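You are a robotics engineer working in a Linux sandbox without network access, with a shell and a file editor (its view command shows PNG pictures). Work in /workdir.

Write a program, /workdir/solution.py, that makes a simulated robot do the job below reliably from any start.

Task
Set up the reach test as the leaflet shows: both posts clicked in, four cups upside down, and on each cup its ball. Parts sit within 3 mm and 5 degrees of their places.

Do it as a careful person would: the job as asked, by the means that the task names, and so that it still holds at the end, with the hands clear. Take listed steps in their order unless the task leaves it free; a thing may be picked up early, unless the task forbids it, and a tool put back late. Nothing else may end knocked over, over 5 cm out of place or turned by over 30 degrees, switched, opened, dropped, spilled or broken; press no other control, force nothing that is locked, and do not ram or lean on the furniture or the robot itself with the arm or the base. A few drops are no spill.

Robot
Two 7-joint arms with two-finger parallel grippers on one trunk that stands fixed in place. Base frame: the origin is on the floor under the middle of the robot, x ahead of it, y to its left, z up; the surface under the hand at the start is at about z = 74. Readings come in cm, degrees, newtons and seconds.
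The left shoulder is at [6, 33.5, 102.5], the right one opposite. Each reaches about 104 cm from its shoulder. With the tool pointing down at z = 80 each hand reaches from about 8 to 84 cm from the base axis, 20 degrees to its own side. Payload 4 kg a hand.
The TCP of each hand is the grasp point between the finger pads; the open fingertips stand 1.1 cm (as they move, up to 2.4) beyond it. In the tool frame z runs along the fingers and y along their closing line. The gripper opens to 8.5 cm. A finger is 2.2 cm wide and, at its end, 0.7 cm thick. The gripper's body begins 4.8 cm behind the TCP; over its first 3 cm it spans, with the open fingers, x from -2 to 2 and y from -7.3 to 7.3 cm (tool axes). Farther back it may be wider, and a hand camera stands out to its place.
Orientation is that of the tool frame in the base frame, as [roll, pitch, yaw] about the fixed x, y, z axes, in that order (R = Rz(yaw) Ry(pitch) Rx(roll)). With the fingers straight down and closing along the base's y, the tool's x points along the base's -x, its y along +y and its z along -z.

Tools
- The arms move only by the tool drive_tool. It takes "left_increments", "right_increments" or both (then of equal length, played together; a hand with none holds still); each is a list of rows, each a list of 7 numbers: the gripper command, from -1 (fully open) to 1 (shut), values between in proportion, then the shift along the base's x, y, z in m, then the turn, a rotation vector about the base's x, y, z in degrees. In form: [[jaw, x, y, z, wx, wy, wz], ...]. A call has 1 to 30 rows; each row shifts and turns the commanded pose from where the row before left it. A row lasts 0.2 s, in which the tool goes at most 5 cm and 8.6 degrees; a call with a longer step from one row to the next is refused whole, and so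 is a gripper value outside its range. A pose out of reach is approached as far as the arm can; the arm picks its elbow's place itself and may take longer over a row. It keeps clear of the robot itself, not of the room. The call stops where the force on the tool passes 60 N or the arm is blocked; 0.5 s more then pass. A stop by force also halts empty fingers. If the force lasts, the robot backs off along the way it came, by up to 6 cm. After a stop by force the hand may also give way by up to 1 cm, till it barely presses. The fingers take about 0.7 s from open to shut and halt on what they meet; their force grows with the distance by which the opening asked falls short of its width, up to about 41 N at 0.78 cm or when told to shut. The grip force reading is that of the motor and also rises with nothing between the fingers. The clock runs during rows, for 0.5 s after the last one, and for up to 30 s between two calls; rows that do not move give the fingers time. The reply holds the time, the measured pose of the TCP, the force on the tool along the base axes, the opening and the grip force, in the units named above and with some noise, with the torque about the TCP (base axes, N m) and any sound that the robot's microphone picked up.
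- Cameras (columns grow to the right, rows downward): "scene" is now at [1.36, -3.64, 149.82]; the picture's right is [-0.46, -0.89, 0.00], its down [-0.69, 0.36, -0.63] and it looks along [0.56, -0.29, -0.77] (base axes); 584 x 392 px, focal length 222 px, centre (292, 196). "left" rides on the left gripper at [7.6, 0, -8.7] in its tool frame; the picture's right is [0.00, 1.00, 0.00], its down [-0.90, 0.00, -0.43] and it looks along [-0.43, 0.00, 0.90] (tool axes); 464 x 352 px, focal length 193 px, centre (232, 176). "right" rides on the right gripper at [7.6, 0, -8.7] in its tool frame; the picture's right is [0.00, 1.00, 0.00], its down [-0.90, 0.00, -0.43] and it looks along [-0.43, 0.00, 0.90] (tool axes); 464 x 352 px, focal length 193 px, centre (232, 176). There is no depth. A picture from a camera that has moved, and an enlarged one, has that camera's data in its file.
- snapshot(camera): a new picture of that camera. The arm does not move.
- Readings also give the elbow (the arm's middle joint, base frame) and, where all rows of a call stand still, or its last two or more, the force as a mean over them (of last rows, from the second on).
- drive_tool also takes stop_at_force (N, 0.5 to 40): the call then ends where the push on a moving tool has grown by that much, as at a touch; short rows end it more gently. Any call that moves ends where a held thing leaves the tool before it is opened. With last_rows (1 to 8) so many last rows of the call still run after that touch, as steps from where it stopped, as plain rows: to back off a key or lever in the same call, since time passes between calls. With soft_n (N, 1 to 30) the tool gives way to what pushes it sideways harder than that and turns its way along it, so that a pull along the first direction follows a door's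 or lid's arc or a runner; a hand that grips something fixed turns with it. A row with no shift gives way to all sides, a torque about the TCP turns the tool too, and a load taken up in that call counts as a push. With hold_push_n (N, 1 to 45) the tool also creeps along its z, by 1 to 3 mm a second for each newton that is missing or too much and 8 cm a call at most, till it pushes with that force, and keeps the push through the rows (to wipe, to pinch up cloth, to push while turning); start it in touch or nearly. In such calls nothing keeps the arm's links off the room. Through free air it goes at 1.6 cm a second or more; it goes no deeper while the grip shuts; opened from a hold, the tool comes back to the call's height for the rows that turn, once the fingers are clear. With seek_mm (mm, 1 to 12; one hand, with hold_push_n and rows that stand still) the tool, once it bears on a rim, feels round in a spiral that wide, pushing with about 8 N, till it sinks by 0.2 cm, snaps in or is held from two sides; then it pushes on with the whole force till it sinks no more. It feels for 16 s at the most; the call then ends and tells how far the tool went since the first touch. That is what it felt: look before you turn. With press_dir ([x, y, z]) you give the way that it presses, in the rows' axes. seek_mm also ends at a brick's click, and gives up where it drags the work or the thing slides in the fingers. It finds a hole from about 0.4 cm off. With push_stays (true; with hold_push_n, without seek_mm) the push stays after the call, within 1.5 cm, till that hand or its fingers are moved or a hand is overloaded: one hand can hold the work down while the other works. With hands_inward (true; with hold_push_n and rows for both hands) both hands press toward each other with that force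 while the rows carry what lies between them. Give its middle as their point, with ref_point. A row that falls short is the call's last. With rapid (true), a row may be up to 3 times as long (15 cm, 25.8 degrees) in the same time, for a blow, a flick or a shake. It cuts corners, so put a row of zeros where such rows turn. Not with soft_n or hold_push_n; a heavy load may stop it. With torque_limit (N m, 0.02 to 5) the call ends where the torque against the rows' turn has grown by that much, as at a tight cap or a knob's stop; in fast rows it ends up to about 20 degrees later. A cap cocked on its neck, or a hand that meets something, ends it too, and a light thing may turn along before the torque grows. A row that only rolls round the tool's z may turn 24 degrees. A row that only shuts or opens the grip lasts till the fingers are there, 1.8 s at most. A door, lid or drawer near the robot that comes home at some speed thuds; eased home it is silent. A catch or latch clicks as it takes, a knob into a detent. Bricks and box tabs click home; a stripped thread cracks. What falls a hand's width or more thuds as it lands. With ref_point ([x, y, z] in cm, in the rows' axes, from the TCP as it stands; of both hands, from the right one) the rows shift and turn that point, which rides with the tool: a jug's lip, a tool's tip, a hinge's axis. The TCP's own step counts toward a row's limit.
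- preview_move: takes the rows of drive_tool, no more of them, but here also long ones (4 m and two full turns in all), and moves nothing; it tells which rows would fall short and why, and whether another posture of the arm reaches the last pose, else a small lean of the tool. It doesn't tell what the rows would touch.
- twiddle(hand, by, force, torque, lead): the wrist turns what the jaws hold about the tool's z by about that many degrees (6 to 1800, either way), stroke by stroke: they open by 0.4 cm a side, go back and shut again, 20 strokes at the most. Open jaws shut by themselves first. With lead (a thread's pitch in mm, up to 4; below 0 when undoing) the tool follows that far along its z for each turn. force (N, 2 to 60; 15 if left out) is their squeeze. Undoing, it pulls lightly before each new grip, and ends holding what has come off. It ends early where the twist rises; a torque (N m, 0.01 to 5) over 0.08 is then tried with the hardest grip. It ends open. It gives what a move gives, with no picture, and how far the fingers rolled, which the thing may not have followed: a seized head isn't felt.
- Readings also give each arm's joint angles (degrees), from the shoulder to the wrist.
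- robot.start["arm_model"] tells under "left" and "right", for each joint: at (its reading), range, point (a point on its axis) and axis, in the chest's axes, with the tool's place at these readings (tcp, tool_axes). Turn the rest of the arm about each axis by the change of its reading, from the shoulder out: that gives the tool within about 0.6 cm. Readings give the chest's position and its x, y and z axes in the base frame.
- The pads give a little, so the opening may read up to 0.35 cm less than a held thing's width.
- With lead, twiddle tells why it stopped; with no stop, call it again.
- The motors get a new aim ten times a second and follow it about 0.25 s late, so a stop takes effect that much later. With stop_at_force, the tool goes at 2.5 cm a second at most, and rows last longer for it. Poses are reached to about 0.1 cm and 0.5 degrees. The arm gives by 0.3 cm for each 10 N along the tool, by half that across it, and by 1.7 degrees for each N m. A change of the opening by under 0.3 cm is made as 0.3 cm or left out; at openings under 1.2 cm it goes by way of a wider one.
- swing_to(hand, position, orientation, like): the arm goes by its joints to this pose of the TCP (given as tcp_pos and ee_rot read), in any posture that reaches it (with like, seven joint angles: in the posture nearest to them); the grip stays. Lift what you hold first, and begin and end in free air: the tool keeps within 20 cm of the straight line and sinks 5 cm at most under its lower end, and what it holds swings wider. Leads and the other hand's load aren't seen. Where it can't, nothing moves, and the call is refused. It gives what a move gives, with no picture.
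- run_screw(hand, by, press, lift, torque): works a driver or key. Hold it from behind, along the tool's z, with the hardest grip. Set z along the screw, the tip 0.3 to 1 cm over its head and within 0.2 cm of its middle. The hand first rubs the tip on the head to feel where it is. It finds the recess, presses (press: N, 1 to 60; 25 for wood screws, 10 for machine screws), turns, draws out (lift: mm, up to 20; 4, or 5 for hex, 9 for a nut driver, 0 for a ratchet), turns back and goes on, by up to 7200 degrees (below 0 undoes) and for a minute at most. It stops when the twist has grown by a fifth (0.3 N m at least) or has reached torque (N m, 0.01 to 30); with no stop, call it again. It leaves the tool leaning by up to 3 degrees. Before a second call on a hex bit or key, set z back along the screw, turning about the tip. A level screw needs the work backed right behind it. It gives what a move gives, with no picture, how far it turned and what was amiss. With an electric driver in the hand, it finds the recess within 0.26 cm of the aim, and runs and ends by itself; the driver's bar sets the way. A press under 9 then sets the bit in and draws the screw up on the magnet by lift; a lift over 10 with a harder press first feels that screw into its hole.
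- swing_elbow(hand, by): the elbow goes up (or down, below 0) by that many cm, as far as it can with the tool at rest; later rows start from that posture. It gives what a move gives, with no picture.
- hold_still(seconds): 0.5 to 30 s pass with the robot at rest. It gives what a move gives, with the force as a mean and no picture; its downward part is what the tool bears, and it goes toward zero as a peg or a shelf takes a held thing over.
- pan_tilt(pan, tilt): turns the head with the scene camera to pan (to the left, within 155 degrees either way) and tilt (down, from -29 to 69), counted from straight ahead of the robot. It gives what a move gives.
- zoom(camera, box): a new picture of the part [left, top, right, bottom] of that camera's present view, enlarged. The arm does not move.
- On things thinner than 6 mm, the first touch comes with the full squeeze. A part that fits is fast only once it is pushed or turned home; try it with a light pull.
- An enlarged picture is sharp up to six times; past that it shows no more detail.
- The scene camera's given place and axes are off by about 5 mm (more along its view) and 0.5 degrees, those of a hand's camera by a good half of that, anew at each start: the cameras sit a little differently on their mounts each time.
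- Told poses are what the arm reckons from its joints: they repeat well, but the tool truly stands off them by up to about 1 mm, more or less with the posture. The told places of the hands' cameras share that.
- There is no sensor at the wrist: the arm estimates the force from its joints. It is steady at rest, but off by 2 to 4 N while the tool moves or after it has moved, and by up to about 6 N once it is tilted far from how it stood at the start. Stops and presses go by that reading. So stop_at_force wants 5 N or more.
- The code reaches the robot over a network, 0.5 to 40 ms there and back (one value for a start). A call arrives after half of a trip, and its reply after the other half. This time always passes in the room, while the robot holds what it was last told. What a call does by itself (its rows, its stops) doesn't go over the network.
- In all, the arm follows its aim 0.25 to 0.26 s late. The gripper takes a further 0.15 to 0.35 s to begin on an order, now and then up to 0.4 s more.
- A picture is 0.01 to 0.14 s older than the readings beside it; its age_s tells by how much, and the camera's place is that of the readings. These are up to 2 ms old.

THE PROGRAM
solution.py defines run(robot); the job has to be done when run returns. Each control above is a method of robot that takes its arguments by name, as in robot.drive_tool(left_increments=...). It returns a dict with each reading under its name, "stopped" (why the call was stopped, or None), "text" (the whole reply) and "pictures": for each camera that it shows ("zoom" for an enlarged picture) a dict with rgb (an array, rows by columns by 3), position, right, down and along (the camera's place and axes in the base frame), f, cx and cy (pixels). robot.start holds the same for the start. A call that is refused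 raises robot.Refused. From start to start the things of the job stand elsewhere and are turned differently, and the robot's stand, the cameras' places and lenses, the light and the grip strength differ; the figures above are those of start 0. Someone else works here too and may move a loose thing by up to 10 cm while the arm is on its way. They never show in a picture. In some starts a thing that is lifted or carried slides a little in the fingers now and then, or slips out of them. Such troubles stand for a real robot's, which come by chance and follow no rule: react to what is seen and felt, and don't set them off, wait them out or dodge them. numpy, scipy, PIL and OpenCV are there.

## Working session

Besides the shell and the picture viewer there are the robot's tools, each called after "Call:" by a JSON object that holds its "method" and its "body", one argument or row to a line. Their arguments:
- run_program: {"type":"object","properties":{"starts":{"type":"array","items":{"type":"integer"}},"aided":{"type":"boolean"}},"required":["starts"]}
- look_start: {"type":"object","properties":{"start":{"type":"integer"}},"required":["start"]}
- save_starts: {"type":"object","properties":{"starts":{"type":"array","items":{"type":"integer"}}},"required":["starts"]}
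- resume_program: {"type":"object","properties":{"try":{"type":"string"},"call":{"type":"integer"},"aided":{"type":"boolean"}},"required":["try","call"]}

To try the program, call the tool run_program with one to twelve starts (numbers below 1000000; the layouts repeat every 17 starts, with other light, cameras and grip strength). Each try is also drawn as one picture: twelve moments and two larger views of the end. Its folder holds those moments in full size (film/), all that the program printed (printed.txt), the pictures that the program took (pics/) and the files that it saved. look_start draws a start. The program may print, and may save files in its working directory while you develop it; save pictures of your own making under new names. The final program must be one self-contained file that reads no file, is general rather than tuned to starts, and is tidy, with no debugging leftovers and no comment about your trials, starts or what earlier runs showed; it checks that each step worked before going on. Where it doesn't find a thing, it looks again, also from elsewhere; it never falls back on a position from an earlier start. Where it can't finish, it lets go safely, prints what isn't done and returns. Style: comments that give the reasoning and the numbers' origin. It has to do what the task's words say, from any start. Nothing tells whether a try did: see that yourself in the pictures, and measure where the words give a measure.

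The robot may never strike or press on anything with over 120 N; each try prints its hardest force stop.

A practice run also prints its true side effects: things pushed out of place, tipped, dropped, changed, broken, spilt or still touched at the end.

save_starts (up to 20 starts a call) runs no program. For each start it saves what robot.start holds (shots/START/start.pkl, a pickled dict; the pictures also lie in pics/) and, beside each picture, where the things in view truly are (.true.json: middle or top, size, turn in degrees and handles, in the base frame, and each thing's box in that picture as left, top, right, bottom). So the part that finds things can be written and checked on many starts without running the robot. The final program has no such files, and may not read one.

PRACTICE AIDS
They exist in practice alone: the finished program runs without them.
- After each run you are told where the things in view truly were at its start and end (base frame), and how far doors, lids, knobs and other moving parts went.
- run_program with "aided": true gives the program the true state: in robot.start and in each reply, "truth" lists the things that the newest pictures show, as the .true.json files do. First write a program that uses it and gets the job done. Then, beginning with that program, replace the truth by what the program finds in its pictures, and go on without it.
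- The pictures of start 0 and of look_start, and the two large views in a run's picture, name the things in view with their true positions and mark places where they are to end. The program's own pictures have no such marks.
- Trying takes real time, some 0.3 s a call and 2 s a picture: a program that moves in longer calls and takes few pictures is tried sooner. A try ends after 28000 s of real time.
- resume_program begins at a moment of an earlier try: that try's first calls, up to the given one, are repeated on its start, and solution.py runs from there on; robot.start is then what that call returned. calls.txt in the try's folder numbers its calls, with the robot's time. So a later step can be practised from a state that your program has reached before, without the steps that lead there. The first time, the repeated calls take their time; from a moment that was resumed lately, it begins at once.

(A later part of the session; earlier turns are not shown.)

Call:
{"method": "run_program", "body": {
  "starts": [214,215,216,217,218,219,220,221,222,223,224,225]
}}

```text
start 214: the program ran to its end; ended at 488 s after 295 calls; force stops 0; side effects: none; picture: runs/048_start214/film.png
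truly, at the start (base frame, cm): target cup middle [43.6, 5.7, 76.2], turned 111.0 degrees; target ball middle [68.9, -19.3, 76.0], turned -99.0 degrees; target cup middle [62.2, 13.8, 76.2], turned 78.0 degrees; target ball middle [68.9, -42.1, 76.0], turned -115.0 degrees; target cup middle [69.2, 4.7, 76.2], turned 116.0 degrees; target ball middle [53.5, -23.8, 76.0], turned 173.0 degrees; target cup middle [53.6, 4.4, 76.2], turned 89.0 degrees; target ball middle [43.0, -8.4, 76.0], turned -118.0 degrees; short post middle [67.5, -4.7, 76.6], turned 47.0 degrees; tall post middle [35.6, -16.4, 75.9], turned 89.0 degrees; gripper finger middle [49.1, 29.0, 75.8], turned -90.0 degrees; gripper finger middle [53.9, 29.0, 75.8], turned -90.0 degrees; finger stand middle [51.5, 29.5, 74.7], turned -90.0 degrees; joint pin middle [48.9, 38.5, 74.8], turned -90.0 degrees; joint pin middle [48.9, 43.5, 74.8], turned -90.0 degrees; gripper palm middle [68.5, 27.7, 76.3], turned -90.0 degrees
truly, at the end (base frame, cm): target cup middle [52.8, -3.3, 77.4], turned 134.0 degrees; target ball middle [52.8, -3.3, 81.6], turned -100.0 degrees; target cup middle [59.4, -8.5, 81.8], turned 69.0 degrees; target ball middle [59.4, -8.4, 86.0], turned -117.0 degrees; target cup middle [52.9, -13.6, 77.4], turned 93.0 degrees; target ball middle [52.8, -13.7, 81.6], turned -172.0 degrees; target cup middle [59.4, -18.9, 85.2], turned 101.0 degrees; target ball middle [59.4, -18.8, 89.4], turned -118.0 degrees; short post middle [59.4, -8.4, 77.8], turned 91.0 degrees; tall post middle [59.4, -18.8, 79.5], turned 90.0 degrees; gripper finger middle [53.9, 29.0, 75.8], turned -90.0 degrees; gripper finger middle [49.1, 29.0, 75.8], turned -90.0 degrees; joint pin middle [48.9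, 38.5, 74.8], turned -90.0 degrees; finger stand middle [51.5, 29.5, 74.7], turned -90.0 degrees; ball holder middle [59.0, -30.5, 74.5], turned -90.0 degrees; joint pin middle [48.9, 43.5, 74.8], turned -90.0 degrees
an -0 sw 0 legs 3 (0.4)
[282 467s]   fit#84 measure_held yellow x=[-0.07 -0.03  0.19 -0.57 -0.37  0.27 -0.04] sup=1.00 vis=0.69
[282 467s]   fit#85 seat_offset purple x=[0.08 0.09 0.04] sup=0.85 vis=0.73
[284 469s]     drive_tool right z 83.03 F [-0.2, -0.4, 1.3] stopped: None []
[285 469s]   fit#86 measure_held yellow x=[ 0.07  0.03 -0.1  -1.15  1.26 -0.24  0.01] sup=1.00 vis=0.72
[288 472s]   fit#87 centre_ball yellow x=[-0.01 -0.11  0.02 -0.03  0.01  6.46] sup=1.00 vis=0.86
[288 472s] way right [ 52.   -34.   114.07] roll -60 lean -0 sw 0 legs 5 (0.0)
[295 487s]   fit#88 check_placed yellow x=[-0.   -0.11  0.02  0.01 -0.   -0.74] sup=1.00 vis=1.00
[295 487s]   fit#89 check_placed white x=[-0.01 -0.    0.01  0.01 -0.   -0.86] sup=1.00 vis=1.00
[295 487s]   fit#90 check_placed pink+red x=[-0.01  0.    0.01  0.    0.01 -0.05] sup=1.00 vis=1.00
[295 487s]   fit#91 check_placed blue x=[-0.01  0.    0.   -0.    0.01  1.32] sup=1.00 vis=0.86
The reach test is set up.
[295 487s] placed 10

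start 215: the program ran to its end; ended at 567 s after 357 calls; force stops 0; side effects: none; picture: runs/048_start215/film.png
truly, at the start (base frame, cm): target cup middle [51.7, 5.6, 76.2], turned 83.0 degrees; target ball middle [71.3, -9.8, 76.0], turned -35.0 degrees; target cup middle [71.1, 12.8, 76.2], turned 76.0 degrees; target ball middle [52.4, -40.6, 76.0], turned -118.0 degrees; target cup middle [61.5, 6.1, 76.2], turned 93.0 degrees; target ball middle [43.5, -19.4, 76.0], turned -1.0 degrees; target cup middle [43.5, 13.4, 76.2], turned 110.0 degrees; target ball middle [35.9, -11.5, 76.0], turned 33.0 degrees; short post middle [40.5, -2.2, 76.6], turned 41.0 degrees; tall post middle [72.5, -40.2, 75.9], turned 65.0 degrees; gripper finger middle [49.1, 29.0, 75.8], turned -90.0 degrees; gripper finger middle [53.9, 29.0, 75.8], turned -90.0 degrees; finger stand middle [51.5, 29.5, 74.7], turned -90.0 degrees; joint pin middle [48.9, 38.5, 74.8], turned -90.0 degrees; gripper palm middle [68.5, 27.7, 76.3], turned -90.0 degrees; ball holder middle [59.0, -30.5, 74.5], turned -90.0 degrees
truly, at the end (base frame, cm): target cup middle [52.8, -3.1, 77.4], turned 63.0 degrees; target ball middle [52.7, -3.1, 81.6], turned 47.0 degrees; target cup middle [59.3, -8.4, 81.8], turned 14.0 degrees; target ball middle [59.3, -8.4, 86.0], turned -139.0 degrees; target cup middle [52.9, -13.6, 77.4], turned 81.0 degrees; target ball middle [52.9, -13.5, 81.6], turned 39.0 degrees; target cup middle [59.3, -18.6, 85.2], turned 83.0 degrees; target ball middle [59.4, -18.8, 89.4], turned -2.0 degrees; short post middle [59.4, -8.4, 77.8], turned 180.0 degrees; tall post middle [59.4, -18.8, 79.5], turned 90.0 degrees; gripper finger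 middle [53.9, 29.0, 75.8], turned -90.0 degrees; gripper finger middle [49.1, 29.0, 75.8], turned -90.0 degrees; joint pin middle [48.9, 38.5, 74.8], turned -90.0 degrees; finger stand middle [51.5, 29.5, 74.7], turned -90.0 degrees; ball holder middle [59.0, -30.5, 74.5], turned -90.0 degrees; joint pin middle [48.9, 43.5, 74.8], turned -90.0 degrees
0 sw 0 legs 2 (0.0)
[346 551s]   fit#105 measure_held yellow x=[-0.08  0.26  0.11 -0.18  1.4   0.01  0.12] sup=1.00 vis=0.71
[346 551s]   fit#106 seat_offset purple x=[ 0.08 -0.05  0.04] sup=0.88 vis=0.76
[348 553s]     drive_tool right z 82.86 F [1.4, -0.7, 1.7] stopped: None []
[349 553s]   fit#107 measure_held yellow x=[ 0.07 -0.04 -0.07 -0.27  0.41 -0.19  0.15] sup=1.00 vis=0.73
[352 556s]   fit#108 centre_ball yellow x=[ 0.06  0.05  0.01  0.   -0.   -4.22] sup=1.00 vis=1.00
[352 556s] way right [ 52.   -34.   114.06] roll -60 lean -0 sw 0 legs 3 (0.0)
[357 566s]   fit#109 check_placed yellow x=[0.08 0.06 0.01 0.01 0.01 1.7 ] sup=1.00 vis=1.00
[357 566s]   fit#110 check_placed white x=[-0.01  0.    0.01  0.01  0.01 -2.1 ] sup=1.00 vis=1.00
[357 566s]   fit#111 check_placed pink+red x=[-0.01  0.    0.01  0.01 -0.   -1.07] sup=0.96 vis=1.00
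[357 566s]   fit#112 check_placed blue x=[-0.    0.    0.   -0.    0.    0.92] sup=1.00 vis=0.84
The reach test is set up.
[357 566s] placed 10

start 216: the program ran to its end; ended at 581 s after 344 calls; force stops 0; side effects: none; picture: runs/048_start216/film.png
truly, at the start (base frame, cm): target cup middle [49.0, -8.5, 76.2], turned 124.0 degrees; target ball middle [52.4, -25.8, 76.0], turned 23.0 degrees; target cup middle [66.4, 7.9, 76.2], turned 89.0 degrees; target ball middle [45.6, -33.5, 76.0], turned 144.0 degrees; target cup middle [70.5, 0.9, 76.2], turned 81.0 degrees; target ball middle [79.2, -4.9, 76.0], turned -76.0 degrees; target cup middle [49.3, 8.6, 76.2], turned 70.0 degrees; target ball middle [46.7, -17.7, 76.0], turned -63.0 degrees; short post middle [76.5, -25.9, 76.6], turned -71.0 degrees; tall post middle [81.0, 3.2, 75.9], turned -175.0 degrees; ball holder middle [69.0, -35.5, 74.5], turned -90.0 degrees; gripper finger middle [59.1, 23.9, 75.8], turned -90.0 degrees; gripper finger middle [63.9, 23.9, 75.8], turned -90.0 degrees; finger stand middle [61.5, 24.5, 74.7], turned -90.0 degrees; joint pin middle [59.0, 33.5, 74.8], turned -90.0 degrees; joint pin middle [59.0, 38.5, 74.8], turned -90.0 degrees
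truly, at the end (base frame, cm): target cup middle [62.8, -8.2, 77.4], turned 148.0 degrees; target ball middle [62.8, -8.2, 81.6], turned 38.0 degrees; target cup middle [69.4, -13.5, 81.8], turned 54.0 degrees; target ball middle [69.4, -13.5, 86.0], turned -116.0 degrees; target cup middle [62.9, -18.6, 77.4], turned 74.0 degrees; target ball middle [62.8, -18.6, 81.6], turned -81.0 degrees; target cup middle [69.4, -23.7, 85.2], turned 14.0 degrees; target ball middle [69.5, -23.8, 89.4], turned -165.0 degrees; short post middle [69.4, -13.4, 77.8], turned 180.0 degrees; tall post middle [69.4, -23.8, 79.5], turned -180.0 degrees; gripper finger middle [59.1, 23.9, 75.8], turned -90.0 degrees; joint pin middle [59.0, 33.5, 74.8], turned -90.0 degrees; joint pin middle [59.0, 38.5, 74.8], turned -90.0 degrees; small servo middle [58.0, 43.5, 75.2], turned -90.0 degrees; gripper finger middle [63.9, 23.9, 75.8], turned -90.0 degrees; finger stand middle [61.5, 24.5, 74.7], turned -90.0 degrees
n -0 sw -15 legs 3 (0.0)
[335 573s]   fit#95 measure_held yellow x=[-0.01  0.06  0.05  0.19  0.34 -0.29 -0.05] sup=1.00 vis=0.68
[335 573s]   fit#96 seat_offset purple x=[ 0.01 -0.02  0.06] sup=0.93 vis=0.72
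[337 576s]     drive_tool right z 82.94 F [-0.8, 0.6, 1.2] stopped: None []
[338 576s]   fit#97 measure_held yellow x=[ 0.02  0.06  0.02  0.1   0.44  0.18 -0.06] sup=1.00 vis=0.70
[341 578s]   fit#98 centre_ball yellow x=[0.02 0.01 0.   0.02 0.   0.17] sup=1.00 vis=1.00
[341 578s] way right [ 52.   -34.   114.14] roll -60 lean -0 sw 0 legs 1 (0.0)
[344 580s]   fit#99 check_placed yellow x=[ 0.03  0.01  0.    0.02 -0.    0.23] sup=1.00 vis=1.00
[344 580s]   fit#100 check_placed white x=[-0.01 -0.    0.    0.03  0.01 -5.68] sup=1.00 vis=1.00
[344 580s]   fit#101 check_placed pink+red x=[-0.   -0.    0.01  0.   -0.   -3.81] sup=0.98 vis=1.00
[344 580s]   fit#102 check_placed blue x=[-0.    0.    0.   -0.    0.   -2.22] sup=1.00 vis=1.00
The reach test is set up.
[344 580s] placed 10

start 217: the program ran to its end; ended at 594 s after 345 calls; force stops 0; side effects: none; picture: runs/048_start217/film.png
truly, at the start (base frame, cm): target cup middle [48.0, -5.1, 76.2], turned 60.0 degrees; target ball middle [58.0, -29.9, 76.0], turned 163.0 degrees; target cup middle [75.5, 8.7, 76.2], turned 111.0 degrees; target ball middle [47.1, -23.1, 76.0], turned -60.0 degrees; target cup middle [62.9, 3.7, 76.2], turned 95.0 degrees; target ball middle [77.8, -22.5, 76.0], turned -154.0 degrees; target cup middle [63.2, 11.9, 76.2], turned 103.0 degrees; target ball middle [49.0, -13.0, 76.0], turned -138.0 degrees; short post middle [74.0, -3.8, 76.6], turned -121.0 degrees; tall post middle [71.2, -22.1, 75.9], turned -76.0 degrees; gripper finger middle [54.1, 24.0, 75.8], turned -90.0 degrees; gripper finger middle [58.9, 24.0, 75.8], turned -90.0 degrees; finger stand middle [56.5, 24.5, 74.7], turned -90.0 degrees; joint pin middle [53.9, 33.5, 74.8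], turned -90.0 degrees; joint pin middle [53.9, 38.5, 74.8], turned -90.0 degrees; gripper palm middle [73.5, 22.7, 76.3], turned -90.0 degrees
truly, at the end (base frame, cm): target cup middle [57.7, -8.3, 77.4], turned 81.0 degrees; target ball middle [57.7, -8.2, 81.6], turned -126.0 degrees; target cup middle [64.5, -13.3, 81.8], turned 91.0 degrees; target ball middle [64.4, -13.3, 86.0], turned -18.0 degrees; target cup middle [57.9, -18.6, 77.4], turned 93.0 degrees; target ball middle [58.0, -18.6, 81.6], turned -126.0 degrees; target cup middle [64.5, -23.8, 85.2], turned 85.0 degrees; target ball middle [64.4, -23.9, 89.4], turned -163.0 degrees; short post middle [64.4, -13.4, 77.8], turned 88.0 degrees; tall post middle [64.4, -23.8, 79.5], turned 90.0 degrees; gripper finger middle [54.1, 24.0, 75.8], turned -90.0 degrees; joint pin middle [53.9, 33.5, 74.8], turned -90.0 degrees; joint pin middle [53.9, 38.5, 74.8], turned -90.0 degrees; gripper finger middle [58.9, 24.0, 75.8], turned -90.0 degrees; small servo middle [53.0, 43.5, 75.2], turned -90.0 degrees; finger stand middle [56.5, 24.5, 74.7], turned -90.0 degrees
lean -0 sw 0 legs 3 (0.0)
[332 573s]   fit#88 measure_held yellow x=[-0.1   0.02 -0.07 -0.3   0.29 -0.37  0.04] sup=1.00 vis=0.70
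[332 573s]   fit#89 seat_offset purple x=[-0.03  0.26  0.08] sup=0.76 vis=0.70
[334 576s]     drive_tool right z 82.87 F [1.8, 1.2, 2.1] stopped: None []
[335 576s]   fit#90 measure_held yellow x=[ 0.12  0.   -0.11 -0.75  0.13 -0.72  0.05] sup=1.00 vis=0.70
[338 578s]   fit#91 centre_ball yellow x=[ 0.1  -0.06  0.02  0.   -0.02 -2.23] sup=1.00 vis=0.79
[338 578s] way right [ 52.  -34.  114.1] roll -60 lean -0 sw 0 legs 5 (0.0)
[345 594s]   fit#92 check_placed yellow x=[ 0.13 -0.08  0.01 -0.01  0.    2.16] sup=1.00 vis=1.00
[345 594s]   fit#93 check_placed white x=[-0.01  0.    0.02 -0.   -0.    4.62] sup=1.00 vis=1.00
[345 594s]   fit#94 check_placed pink+red x=[-0.01  0.    0.01  0.01 -0.01 -0.38] sup=0.92 vis=1.00
[345 594s]   fit#95 check_placed blue x=[-0.   -0.    0.   -0.    0.    2.57] sup=1.00 vis=0.94
The reach test is set up.
[345 594s] placed 10

start 218: the program ran to its end; ended at 529 s after 315 calls; force stops 0; side effects: none; picture: runs/048_start218/film.png
truly, at the start (base frame, cm): target cup middle [47.3, 6.3, 76.2], turned 110.0 degrees; target ball middle [60.1, -39.5, 76.0], turned 120.0 degrees; target cup middle [60.7, 15.2, 76.2], turned 92.0 degrees; target ball middle [35.3, -25.7, 76.0], turned 111.0 degrees; target cup middle [63.4, 4.8, 76.2], turned 84.0 degrees; target ball middle [72.1, -43.3, 76.0], turned -92.0 degrees; target cup middle [38.1, 9.9, 76.2], turned 66.0 degrees; target ball middle [70.6, -14.8, 76.0], turned 47.0 degrees; short post middle [70.9, -5.2, 76.6], turned -175.0 degrees; tall post middle [44.5, -2.3, 75.9], turned 166.0 degrees; gripper finger middle [53.9, 28.9, 75.8], turned -90.0 degrees; gripper finger middle [49.1, 28.9, 75.8], turned -90.0 degrees; finger stand middle [51.5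, 29.5, 74.7], turned -90.0 degrees; joint pin middle [49.0, 38.5, 74.8], turned -90.0 degrees; joint pin middle [49.0, 43.5, 74.8], turned -90.0 degrees; forearm link middle [68.5, 39.7, 76.4], turned -90.0 degrees
truly, at the end (base frame, cm): target cup middle [52.8, -3.3, 77.4], turned 118.0 degrees; target ball middle [52.9, -3.3, 81.6], turned 137.0 degrees; target cup middle [59.3, -8.4, 81.8], turned 86.0 degrees; target ball middle [59.4, -8.4, 86.0], turned 88.0 degrees; target cup middle [52.8, -13.6, 77.4], turned 72.0 degrees; target ball middle [52.7, -13.6, 81.6], turned -109.0 degrees; target cup middle [59.5, -18.8, 85.2], turned 20.0 degrees; target ball middle [59.4, -18.7, 89.4], turned 47.0 degrees; short post middle [59.4, -8.4, 77.8], turned -180.0 degrees; tall post middle [59.4, -18.8, 79.5], turned 90.0 degrees; gripper finger middle [53.9, 28.9, 75.8], turned -90.0 degrees; gripper finger middle [49.1, 28.9, 75.8], turned -90.0 degrees; joint pin middle [49.0, 38.5, 74.8], turned -90.0 degrees; finger stand middle [51.5, 29.5, 74.7], turned -90.0 degrees; ball holder middle [59.0, -30.5, 74.5], turned -90.0 degrees; joint pin middle [49.0, 43.5, 74.8], turned -90.0 degrees
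 -0 sw 0 legs 3 (0.4)
[305 518s]   fit#83 measure_held yellow x=[ 0.    0.1  -0.43  0.07 -1.74  0.28  0.09] sup=1.00 vis=0.65
[305 518s]   fit#84 seat_offset purple x=[-0.03  0.02  0.1 ] sup=0.84 vis=0.78
[307 521s]     drive_tool right z 82.47 F [1.7, -1.4, 1.7] stopped: None []
[308 521s]   fit#85 measure_held yellow x=[-0.01 -0.02  0.01  0.38  0.04  0.13  0.05] sup=1.00 vis=0.67
[311 523s]   fit#86 centre_ball yellow x=[-0.08  0.03  0.    0.01  0.01 -3.58] sup=1.00 vis=0.73
[311 523s] way right [ 52.   -34.   114.09] roll -60 lean -0 sw 0 legs 2 (0.4)
[315 528s]   fit#87 check_placed yellow x=[-0.05  0.03  0.    0.01  0.01  2.26] sup=1.00 vis=1.00
[315 528s]   fit#88 check_placed white x=[-0.   -0.    0.    0.01 -0.   -0.88] sup=1.00 vis=1.00
[315 528s]   fit#89 check_placed pink+red x=[-0.    0.01  0.01  0.    0.02 -0.95] sup=1.00 vis=1.00
[315 528s]   fit#90 check_placed blue x=[ 0.    0.    0.   -0.01  0.    0.78] sup=1.00 vis=0.86
The reach test is set up.
[315 528s] placed 10

start 219: the program ran to its end; ended at 419 s after 273 calls; force stops 0; side effects: none; picture: runs/048_start219/film.png
truly, at the start (base frame, cm): target cup middle [57.6, -0.5, 76.2], turned 90.0 degrees; target ball middle [72.5, -26.8, 76.0], turned -150.0 degrees; target cup middle [66.9, 13.5, 76.2], turned 52.0 degrees; target ball middle [47.3, -24.8, 76.0], turned -111.0 degrees; target cup middle [71.0, 1.3, 76.2], turned 109.0 degrees; target ball middle [47.7, -45.7, 76.0], turned 46.0 degrees; target cup middle [53.1, 12.3, 76.2], turned 105.0 degrees; target ball middle [64.0, -46.3, 76.0], turned -32.0 degrees; short post middle [71.0, -17.7, 76.6], turned -8.0 degrees; tall post middle [49.3, -7.3, 75.9], turned 90.0 degrees; gripper finger middle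 [54.1, 24.0, 75.8], turned -90.0 degrees; gripper finger middle [58.9, 24.0, 75.8], turned -90.0 degrees; finger stand middle [56.5, 24.5, 74.7], turned -90.0 degrees; joint pin middle [53.9, 33.5, 74.8], turned -90.0 degrees; joint pin middle [53.9, 38.5, 74.8], turned -90.0 degrees; ball holder middle [64.0, -35.5, 74.5], turned -90.0 degrees
truly, at the end (base frame, cm): target cup middle [57.9, -8.3, 77.4], turned 84.0 degrees; target ball middle [57.8, -8.2, 81.6], turned -100.0 degrees; target cup middle [64.4, -13.5, 81.8], turned 73.0 degrees; target ball middle [64.4, -13.5, 86.0], turned -95.0 degrees; target cup middle [57.9, -18.6, 77.4], turned 92.0 degrees; target ball middle [57.9, -18.5, 81.6], turned 46.0 degrees; target cup middle [64.4, -23.8, 85.2], turned 51.0 degrees; target ball middle [64.4, -23.8, 89.4], turned -5.0 degrees; short post middle [64.4, -13.4, 77.8], turned 0.0 degrees; tall post middle [64.4, -23.8, 79.5], turned 90.0 degrees; gripper finger middle [54.1, 24.0, 75.8], turned -90.0 degrees; joint pin middle [53.9, 33.5, 74.8], turned -90.0 degrees; joint pin middle [53.9, 38.5, 74.8], turned -90.0 degrees; gripper finger middle [58.9, 24.0, 75.8], turned -90.0 degrees; small servo middle [53.0, 43.5, 75.2], turned -90.0 degrees; finger stand middle [56.5, 24.5, 74.7], turned -90.0 degrees
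ean -0 sw 0 legs 2 (0.0)
[263 409s]   fit#82 measure_held yellow x=[ 0.01  0.07  0.15 -0.17  0.18 -0.07 -0.1 ] sup=1.00 vis=0.68
[263 409s]   fit#83 seat_offset purple x=[0.01 0.01 0.08] sup=0.94 vis=0.70
[265 412s]     drive_tool right z 83.09 F [-0.5, 1.1, 1.1] stopped: None []
[266 412s]   fit#84 measure_held yellow x=[-0.    0.04 -0.01 -0.52  0.31 -0.15 -0.08] sup=1.00 vis=0.69
[269 414s]   fit#85 centre_ball yellow x=[ 0.03  0.08  0.    0.01 -0.   -4.12] sup=1.00 vis=0.83
[269 414s] way right [ 52.   -34.   114.07] roll -60 lean -0 sw 0 legs 2 (0.3)
[273 418s]   fit#86 check_placed yellow x=[ 0.05  0.07  0.01 -0.01  0.    3.63] sup=1.00 vis=1.00
[273 418s]   fit#87 check_placed white x=[-0.01  0.    0.01 -0.01  0.    2.94] sup=1.00 vis=1.00
[273 418s]   fit#88 check_placed pink+red x=[-0.01  0.    0.01 -0.    0.01  0.34] sup=1.00 vis=1.00
[273 418s]   fit#89 check_placed blue x=[-0.    0.    0.   -0.    0.01 -0.04] sup=1.00 vis=0.91
The reach test is set up.
[273 418s] placed 10

start 220: the program ran to its end; ended at 568 s after 357 calls; force stops 0; side effects: none; picture: runs/048_start220/film.png
truly, at the start (base frame, cm): target cup middle [50.5, 7.2, 76.2], turned 85.0 degrees; target ball middle [38.5, -25.2, 76.0], turned -95.0 degrees; target cup middle [73.0, 14.1, 76.2], turned 84.0 degrees; target ball middle [57.1, -23.8, 76.0], turned -74.0 degrees; target cup middle [62.5, 9.1, 76.2], turned 120.0 degrees; target ball middle [68.1, -12.2, 76.0], turned -45.0 degrees; target cup middle [41.8, 8.2, 76.2], turned 62.0 degrees; target ball middle [42.5, -39.9, 76.0], turned 94.0 degrees; short post middle [70.9, -2.7, 76.6], turned -132.0 degrees; tall post middle [45.5, -3.2, 75.9], turned -114.0 degrees; gripper finger middle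 [53.9, 28.9, 75.8], turned -90.0 degrees; gripper finger middle [49.1, 28.9, 75.8], turned -90.0 degrees; finger stand middle [51.5, 29.5, 74.7], turned -90.0 degrees; joint pin middle [49.0, 38.5, 74.8], turned -90.0 degrees; gripper palm middle [68.5, 27.6, 76.3], turned -90.0 degrees; joint pin middle [49.0, 43.5, 74.8], turned -90.0 degrees
truly, at the end (base frame, cm): target cup middle [52.7, -3.3, 77.4], turned 97.0 degrees; target ball middle [52.8, -3.2, 81.6], turned -94.0 degrees; target cup middle [59.5, -8.4, 81.8], turned 47.0 degrees; target ball middle [59.5, -8.4, 86.0], turned 11.0 degrees; target cup middle [52.8, -13.7, 77.4], turned 86.0 degrees; target ball middle [52.8, -13.6, 81.6], turned 2.0 degrees; target cup middle [59.4, -18.7, 85.2], turned 4.0 degrees; target ball middle [59.5, -18.8, 89.4], turned 90.0 degrees; short post middle [59.4, -8.4, 77.8], turned 180.0 degrees; tall post middle [59.4, -18.8, 79.5], turned -90.0 degrees; gripper finger middle [53.9, 28.9, 75.8], turned -90.0 degrees; gripper finger middle [49.1, 28.9, 75.8], turned -90.0 degrees; joint pin middle [49.0, 38.5, 74.8], turned -90.0 degrees; finger stand middle [51.5, 29.5, 74.7], turned -90.0 degrees; ball holder middle [59.0, -30.5, 74.5], turned -90.0 degrees; joint pin middle [49.0, 43.5, 74.8], turned -90.0 degrees
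5 sw 0 legs 3 (0.0)
[347 556s]   fit#94 measure_held yellow x=[ 0.06  0.06  0.09  0.89 -1.23  0.67  0.01] sup=1.00 vis=0.69
[347 556s]   fit#95 seat_offset purple x=[ 0.02 -0.03  0.08] sup=0.93 vis=0.91
[349 559s]     drive_tool right z 82.94 F [0.8, -0.9, 0.1] stopped: None []
[350 559s]   fit#96 measure_held yellow x=[ 0.04  0.03 -0.06  0.53 -0.91 -0.09 -0.01] sup=1.00 vis=0.71
[353 561s]   fit#97 centre_ball yellow x=[-0.04  0.05  0.   -0.    0.01 -2.05] sup=1.00 vis=0.68
[353 561s] way right [ 52.   -34.   114.11] roll -60 lean -0 sw 0 legs 2 (0.4)
[357 568s]   fit#98 check_placed yellow x=[-0.02  0.05  0.02 -0.    0.01  5.65] sup=1.00 vis=1.00
[357 568s]   fit#99 check_placed white x=[-0.01  0.    0.   -0.02 -0.    4.65] sup=1.00 vis=1.00
[357 568s]   fit#100 check_placed pink+red x=[-0.01 -0.    0.01  0.02  0.   -0.3 ] sup=0.90 vis=1.00
[357 568s]   fit#101 check_placed blue x=[-0.   -0.    0.    0.   -0.   -0.45] sup=1.00 vis=0.88
The reach test is set up.
[357 568s] placed 10

start 221: the program ran to its end; ended at 566 s after 332 calls; force stops 0; side effects: none; picture: runs/048_start221/film.png
truly, at the start (base frame, cm): target cup middle [47.7, 6.0, 76.2], turned 93.0 degrees; target ball middle [38.7, -18.4, 76.0], turned -66.0 degrees; target cup middle [68.5, 3.7, 76.2], turned 121.0 degrees; target ball middle [69.6, -24.4, 76.0], turned 69.0 degrees; target cup middle [60.4, 5.0, 76.2], turned 103.0 degrees; target ball middle [54.4, -23.8, 76.0], turned -176.0 degrees; target cup middle [36.0, 1.9, 76.2], turned 92.0 degrees; target ball middle [64.5, -40.6, 76.0], turned 0.0 degrees; short post middle [37.4, -7.3, 76.6], turned 106.0 degrees; tall post middle [67.0, -14.5, 75.9], turned 140.0 degrees; gripper finger middle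 [49.1, 29.0, 75.8], turned -90.0 degrees; gripper finger middle [53.9, 29.0, 75.8], turned -90.0 degrees; finger stand middle [51.5, 29.5, 74.7], turned -90.0 degrees; gripper palm middle [68.5, 27.7, 76.3], turned -90.0 degrees; joint pin middle [48.9, 38.5, 74.8], turned -90.0 degrees; ball holder middle [59.0, -30.5, 74.5], turned -90.0 degrees
truly, at the end (base frame, cm): target cup middle [52.8, -3.3, 77.4], turned 101.0 degrees; target ball middle [52.9, -3.2, 81.6], turned -48.0 degrees; target cup middle [59.4, -8.4, 81.8], turned 114.0 degrees; target ball middle [59.5, -8.4, 86.0], turned 120.0 degrees; target cup middle [52.7, -13.7, 77.4], turned 96.0 degrees; target ball middle [52.8, -13.6, 81.6], turned -163.0 degrees; target cup middle [59.4, -18.8, 85.2], turned 30.0 degrees; target ball middle [59.4, -18.8, 89.4], turned 9.0 degrees; short post middle [59.4, -8.4, 77.8], turned 90.0 degrees; tall post middle [59.4, -18.8, 79.5], turned 90.0 degrees; gripper finger middle [53.9, 29.0, 75.8], turned -90.0 degrees; gripper finger middle [49.1, 29.0, 75.8], turned -90.0 degrees; joint pin middle [48.9, 38.5, 74.8], turned -90.0 degrees; finger stand middle [51.5, 29.5, 74.7], turned -90.0 degrees; ball holder middle [59.0, -30.5, 74.5], turned -90.0 degrees; joint pin middle [48.9, 43.5, 74.8], turned -90.0 degrees
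.6, 1.2] stopped: None []
[313 537s]   fit#93 measure_held yellow x=[ 0.17  0.04 -0.16 -0.04  1.07  0.59  0.13] sup=1.00 vis=0.69
[316 540s]   fit#94 centre_ball yellow x=[ 0.   -0.18  0.01  0.02  0.01 -4.36] sup=1.00 vis=0.82
[318 544s] grip 3.10 -> 3.48 F 7.5 (0.0)
[319 545s] grip 2.79 -> 3.36 F 17.3 (0.0)
[322 548s]     drive_tool right z 82.59 F [0.1, 0.2, 0.8] stopped: None []
[325 550s]   fit#95 centre_ball yellow x=[-0.02  0.04  0.   -0.02 -0.01  5.81] sup=1.00 vis=0.84
[325 550s] way right [ 52.   -34.   114.07] roll -60 lean -0 sw 0 legs 5 (0.0)
[332 565s]   fit#96 check_placed yellow x=[ 0.01  0.05  0.   -0.    0.02  1.44] sup=1.00 vis=1.00
[332 565s]   fit#97 check_placed white x=[-0.01  0.    0.01  0.01  0.01 -7.66] sup=1.00 vis=1.00
[332 565s]   fit#98 check_placed pink+red x=[-0.    0.    0.01 -0.    0.01 -1.59] sup=0.98 vis=1.00
[332 565s]   fit#99 check_placed blue x=[ 0.   -0.   -0.   -0.01 -0.    2.1 ] sup=1.00 vis=0.88
The reach test is set up.
[332 565s] placed 10

start 222: the program ran to its end; ended at 552 s after 347 calls; force stops 0; side effects: none; picture: runs/048_start222/film.png
truly, at the start (base frame, cm): target cup middle [53.4, -0.3, 76.2], turned 87.0 degrees; target ball middle [46.9, -28.8, 76.0], turned -156.0 degrees; target cup middle [74.3, 4.6, 76.2], turned 65.0 degrees; target ball middle [46.4, -10.0, 76.0], turned -173.0 degrees; target cup middle [61.1, 4.5, 76.2], turned 89.0 degrees; target ball middle [70.8, -44.3, 76.0], turned 80.0 degrees; target cup middle [63.3, 14.6, 76.2], turned 112.0 degrees; target ball middle [36.6, -31.3, 76.0], turned 83.0 degrees; short post middle [73.9, -4.1, 76.6], turned -145.0 degrees; tall post middle [69.7, -27.5, 75.9], turned -145.0 degrees; gripper finger middle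 [54.1, 23.9, 75.8], turned -90.0 degrees; gripper finger middle [58.9, 23.9, 75.8], turned -90.0 degrees; ball holder middle [64.0, -35.5, 74.5], turned -90.0 degrees; finger stand middle [56.5, 24.5, 74.7], turned -90.0 degrees; joint pin middle [54.0, 33.5, 74.8], turned -90.0 degrees; joint pin middle [54.0, 38.5, 74.8], turned -90.0 degrees
truly, at the end (base frame, cm): target cup middle [57.7, -8.3, 77.4], turned 95.0 degrees; target ball middle [57.9, -8.2, 81.6], turned -124.0 degrees; target cup middle [64.4, -13.3, 81.8], turned 44.0 degrees; target ball middle [64.4, -13.4, 86.0], turned -168.0 degrees; target cup middle [57.9, -18.6, 77.4], turned 82.0 degrees; target ball middle [57.9, -18.7, 81.6], turned 74.0 degrees; target cup middle [64.4, -23.7, 85.2], turned 104.0 degrees; target ball middle [64.5, -23.8, 89.4], turned 84.0 degrees; short post middle [64.4, -13.4, 77.8], turned 179.0 degrees; tall post middle [64.4, -23.8, 79.5], turned 90.0 degrees; gripper finger middle [54.1, 23.9, 75.8], turned -90.0 degrees; joint pin middle [54.0, 33.5, 74.8], turned -90.0 degrees; joint pin middle [54.0, 38.5, 74.8], turned -90.0 degrees; gripper finger middle [58.9, 23.9, 75.8], turned -90.0 degrees; small servo middle [53.0, 43.5, 75.2], turned -90.0 degrees; finger stand middle [56.5, 24.5, 74.7], turned -90.0 degrees
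sw 0 legs 3 (0.0)
[337 542s]   fit#96 measure_held yellow x=[ 0.01  0.26  0.08  0.19 -0.1  -0.27 -0.11] sup=1.00 vis=0.68
[337 542s]   fit#97 seat_offset purple x=[ 0.02 -0.07  0.11] sup=0.94 vis=0.70
[339 545s]     drive_tool right z 82.94 F [1.2, -1.2, 0.3] stopped: None []
[340 545s]   fit#98 measure_held yellow x=[ 0.04 -0.03 -0.01  0.06 -0.36  0.09 -0.09] sup=1.00 vis=0.70
[343 547s]   fit#99 centre_ball yellow x=[ 0.   -0.06  0.02 -0.01 -0.01  6.38] sup=1.00 vis=0.82
[343 547s] way right [ 52.   -34.   113.95] roll -60 lean -0 sw 0 legs 2 (0.3)
[347 552s]   fit#100 check_placed yellow x=[ 0.06 -0.07  0.    0.01 -0.   -4.25] sup=1.00 vis=1.00
[347 552s]   fit#101 check_placed white x=[-0.    0.    0.    0.02  0.01 -4.67] sup=1.00 vis=1.00
[347 552s]   fit#102 check_placed pink+red x=[-0.01  0.01  0.01  0.01 -0.   -0.15] sup=1.00 vis=1.00
[347 552s]   fit#103 check_placed blue x=[ 0.    0.   -0.   -0.    0.01  2.29] sup=1.00 vis=0.94
The reach test is set up.
[347 552s] placed 10

start 223: the program ran to its end; ended at 418 s after 272 calls; force stops 0; side effects: none; picture: runs/048_start223/film.png
truly, at the start (base frame, cm): target cup middle [36.9, -0.8, 76.2], turned 86.0 degrees; target ball middle [70.0, -32.4, 76.0], turned 178.0 degrees; target cup middle [64.3, 15.1, 76.2], turned 108.0 degrees; target ball middle [50.1, -41.0, 76.0], turned 65.0 degrees; target cup middle [59.5, 4.8, 76.2], turned 94.0 degrees; target ball middle [61.5, -45.3, 76.0], turned -167.0 degrees; target cup middle [52.3, 10.9, 76.2], turned 88.0 degrees; target ball middle [43.1, -37.2, 76.0], turned -76.0 degrees; short post middle [69.3, -0.7, 76.6], turned -74.0 degrees; tall post middle [40.4, -11.7, 75.9], turned -29.0 degrees; gripper finger middle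 [49.1, 29.0, 75.8], turned -90.0 degrees; gripper finger middle [53.9, 29.0, 75.8], turned -90.0 degrees; finger stand middle [51.5, 29.5, 74.7], turned -90.0 degrees; ball holder middle [50.6, -26.2, 74.5], turned -93.0 degrees; joint pin middle [48.9, 38.5, 74.8], turned -90.0 degrees; gripper palm middle [68.5, 27.7, 76.3], turned -90.0 degrees
truly, at the end (base frame, cm): target cup middle [52.9, -3.1, 77.4], turned 108.0 degrees; target ball middle [52.8, -3.2, 81.6], turned 178.0 degrees; target cup middle [59.4, -8.5, 81.8], turned 100.0 degrees; target ball middle [59.4, -8.4, 86.0], turned 109.0 degrees; target cup middle [52.8, -13.6, 77.4], turned 86.0 degrees; target ball middle [52.8, -13.6, 81.6], turned -152.0 degrees; target cup middle [59.5, -18.8, 85.2], turned 42.0 degrees; target ball middle [59.4, -18.6, 89.4], turned -51.0 degrees; short post middle [59.4, -8.4, 77.8], turned -89.0 degrees; tall post middle [59.4, -18.8, 79.5], turned 90.0 degrees; gripper finger middle [53.9, 29.0, 75.8], turned -90.0 degrees; gripper finger middle [49.1, 29.0, 75.8], turned -90.0 degrees; joint pin middle [48.9, 38.5, 74.8], turned -90.0 degrees; finger stand middle [51.5, 29.5, 74.7], turned -90.0 degrees; ball holder middle [50.6, -26.2, 74.5], turned -93.0 degrees; joint pin middle [48.9, 43.5, 74.8], turned -90.0 degrees
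 lean -0 sw 0 legs 2 (0.3)
[262 407s]   fit#80 measure_held yellow x=[ 0.05  0.   -0.23  0.26  1.12 -0.06 -0.08] sup=1.00 vis=0.66
[262 407s]   fit#81 seat_offset purple x=[0.07 0.02 0.07] sup=0.88 vis=0.73
[264 409s]     drive_tool right z 82.72 F [-0.9, -0.5, 0.4] stopped: None []
[265 409s]   fit#82 measure_held yellow x=[-0.05 -0.03 -0.05 -0.16  1.65  0.17 -0.06] sup=1.00 vis=0.67
[268 412s]   fit#83 centre_ball yellow x=[-0.04 -0.02  0.01 -0.    0.01 -1.27] sup=1.00 vis=0.75
[268 412s] way right [ 52.  -34.  114.2] roll -60 lean -0 sw 0 legs 2 (0.3)
[272 417s]   fit#84 check_placed yellow x=[-0.01 -0.03  0.01  0.01  0.   -0.25] sup=1.00 vis=1.00
[272 417s]   fit#85 check_placed white x=[-0.02  0.    0.02  0.02  0.01 -1.61] sup=1.00 vis=1.00
[272 417s]   fit#86 check_placed pink+red x=[-0.01  0.    0.01  0.    0.   -0.44] sup=1.00 vis=1.00
[272 417s]   fit#87 check_placed blue x=[-0.01  0.    0.   -0.    0.    1.03] sup=1.00 vis=0.84
The reach test is set up.
[272 417s] placed 10

start 224: the program ran to its end; ended at 554 s after 359 calls; force stops 0; side effects: none; picture: runs/048_start224/film.png
truly, at the start (base frame, cm): target cup middle [52.9, -0.5, 76.2], turned 106.0 degrees; target ball middle [81.7, -14.1, 76.0], turned -72.0 degrees; target cup middle [74.4, 9.4, 76.2], turned 116.0 degrees; target ball middle [42.5, -43.7, 76.0], turned 178.0 degrees; target cup middle [67.0, 4.8, 76.2], turned 92.0 degrees; target ball middle [70.9, -3.4, 76.0], turned 157.0 degrees; target cup middle [51.6, 8.4, 76.2], turned 106.0 degrees; target ball middle [71.4, -45.6, 76.0], turned 179.0 degrees; short post middle [51.8, -12.7, 76.6], turned 20.0 degrees; tall post middle [75.8, -22.3, 75.9], turned -159.0 degrees; gripper finger middle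 [54.1, 23.9, 75.8], turned -90.0 degrees; ball holder middle [64.0, -35.5, 74.5], turned -90.0 degrees; gripper finger middle [58.9, 23.9, 75.8], turned -90.0 degrees; finger stand middle [56.5, 24.5, 74.7], turned -90.0 degrees; joint pin middle [54.0, 33.5, 74.8], turned -90.0 degrees; joint pin middle [54.0, 38.5, 74.8], turned -90.0 degrees
truly, at the end (base frame, cm): target cup middle [52.9, -0.5, 76.2], turned 106.0 degrees; target ball middle [81.7, -14.1, 76.0], turned -72.0 degrees; target cup middle [74.4, 9.4, 76.2], turned 116.0 degrees; target ball middle [42.5, -43.7, 76.0], turned 178.0 degrees; target cup middle [67.0, 4.8, 76.2], turned 92.0 degrees; target ball middle [70.9, -3.4, 76.0], turned 157.0 degrees; target cup middle [51.6, 8.4, 76.2], turned 106.0 degrees; target ball middle [71.4, -45.6, 76.0], turned 179.0 degrees; short post middle [51.8, -12.7, 76.6], turned 20.0 degrees; tall post middle [65.0, -26.9, 77.3], turned -90.0 degrees; ball holder middle [64.0, -35.5, 74.5], turned -90.0 degrees; reach test leaflet middle [93.1, -19.3, 87.3], turned -90.0 degrees; gripper finger middle [54.1, 23.9, 75.8], turned -90.0 degrees; joint pin middle [54.0, 33.5, 74.8], turned -90.0 degrees; joint pin middle [54.0, 38.5, 74.8], turned -90.0 degrees; gripper finger middle [58.9, 23.9, 75.8], turned -90.0 degrees
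3 lean -17 sw 0 (1.1)
[341 519s] way right [ 64.93 -30.79  83.21] roll -93 lean -17 sw 0 legs 1 (0.0)
[343 520s]   fit#57 follow blue x=[ 0.03 -0.02  0.1   2.    0.31  0.41] sup=0.46 vis=0.83
[344 520s] choose tall post at [ 64.86 -30.6   76.69] tilt 77 seated=False cost 20.6 right [ 64.86 -30.63  77.24] roll 86 lean 2 sw 0 (1.0)
[345 522s] way right [ 64.86 -30.63  83.24] roll 86 lean 2 sw 0 legs 2 (0.0)
[348 533s]   fit#58 follow blue x=[ 0.17  0.85  0.13 -0.43  0.42  0.18] sup=0.49 vis=0.78
[349 533s] choose tall post at [ 64.93 -29.7   76.64] tilt 77 seated=True cost 16.9 right [ 64.91 -29.99  77.11] roll -94 lean -32 sw 0 (0.0)
[350 534s] way right [ 64.91 -29.99  83.11] roll -94 lean -32 sw 0 legs 5 (0.7)
[356 550s]   fit#59 follow blue x=[ 0.05 -0.52  0.16 -0.62 -0.13  2.33] sup=0.49 vis=0.82
Tall post: it isn't seen in one place twice.
Not done: tall post, short post, yellow cup, black cup, red cup, purple cup, blue ball, pink ball, white ball, yellow ball
[359 554s] placed 0

start 225: the program ran to its end; ended at 435 s after 290 calls; force stops 0; side effects: none; picture: runs/048_start225/film.png
truly, at the start (base frame, cm): target cup middle [38.7, -1.3, 76.2], turned 63.0 degrees; target ball middle [65.2, -2.4, 76.0], turned 110.0 degrees; target cup middle [68.5, 10.0, 76.2], turned 86.0 degrees; target ball middle [72.9, -39.0, 76.0], turned 103.0 degrees; target cup middle [59.4, 11.2, 76.2], turned 98.0 degrees; target ball middle [37.0, -33.6, 76.0], turned 53.0 degrees; target cup middle [50.1, 9.9, 76.2], turned 92.0 degrees; target ball middle [45.6, -24.0, 76.0], turned -161.0 degrees; short post middle [47.8, -1.5, 76.6], turned 169.0 degrees; tall post middle [65.8, -14.2, 75.9], turned 95.0 degrees; gripper finger middle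 [49.1, 29.0, 75.8], turned -90.0 degrees; gripper finger middle [53.9, 29.0, 75.8], turned -90.0 degrees; finger stand middle [51.5, 29.5, 74.7], turned -90.0 degrees; joint pin middle [48.9, 38.5, 74.8], turned -90.0 degrees; gripper palm middle [68.5, 27.7, 76.3], turned -90.0 degrees; joint pin middle [48.9, 43.5, 74.8], turned -90.0 degrees
truly, at the end (base frame, cm): target cup middle [52.8, -3.2, 77.4], turned 94.0 degrees; target ball middle [52.7, -3.2, 81.6], turned 94.0 degrees; target cup middle [59.4, -8.4, 81.8], turned 83.0 degrees; target ball middle [59.4, -8.4, 86.0], turned 62.0 degrees; target cup middle [52.9, -13.6, 77.4], turned 76.0 degrees; target ball middle [52.8, -13.6, 81.6], turned 14.0 degrees; target cup middle [59.4, -18.8, 85.2], turned 30.0 degrees; target ball middle [59.6, -18.8, 89.4], turned -172.0 degrees; short post middle [59.4, -8.4, 77.8], turned 89.0 degrees; tall post middle [59.4, -18.8, 79.5], turned 90.0 degrees; gripper finger middle [53.9, 29.0, 75.8], turned -90.0 degrees; gripper finger middle [49.1, 29.0, 75.8], turned -90.0 degrees; joint pin middle [48.9, 38.5, 74.8], turned -90.0 degrees; finger stand middle [51.5, 29.5, 74.7], turned -90.0 degrees; ball holder middle [59.0, -30.5, 74.5], turned -90.0 degrees; joint pin middle [48.9, 43.5, 74.8], turned -90.0 degrees
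65 lean -0 sw 0 legs 2 (0.0)
[279 420s]   fit#82 measure_held yellow x=[-0.04  0.01  0.04 -0.31  0.31 -0.53  0.16] sup=1.00 vis=0.68
[279 420s]   fit#83 seat_offset purple x=[ 0.03 -0.02  0.04] sup=0.81 vis=0.76
[281 422s]     drive_tool right z 82.88 F [0.9, 0.1, 3.6] stopped: None []
[282 422s]   fit#84 measure_held yellow x=[ 0.03  0.03 -0.06  0.06  0.58 -0.33  0.13] sup=1.00 vis=0.69
[285 424s]   fit#85 centre_ball yellow x=[-0.08 -0.05  0.01  0.03  0.   -9.26] sup=1.00 vis=1.00
[285 424s] way right [ 52.   -34.   114.02] roll -60 lean -0 sw 0 legs 3 (0.5)
[290 434s]   fit#86 check_placed yellow x=[-0.05 -0.05  0.    0.01  0.02  2.41] sup=1.00 vis=1.00
[290 434s]   fit#87 check_placed white x=[-0.02 -0.    0.02 -0.01  0.    5.86] sup=1.00 vis=1.00
[290 434s]   fit#88 check_placed pink+red x=[-0.01  0.    0.01  0.01  0.01 -2.15] sup=1.00 vis=1.00
[290 434s]   fit#89 check_placed blue x=[ 0.  -0.  -0.  -0.   0.   1.5] sup=1.00 vis=0.88
The reach test is set up.
[290 434s] placed 10
```

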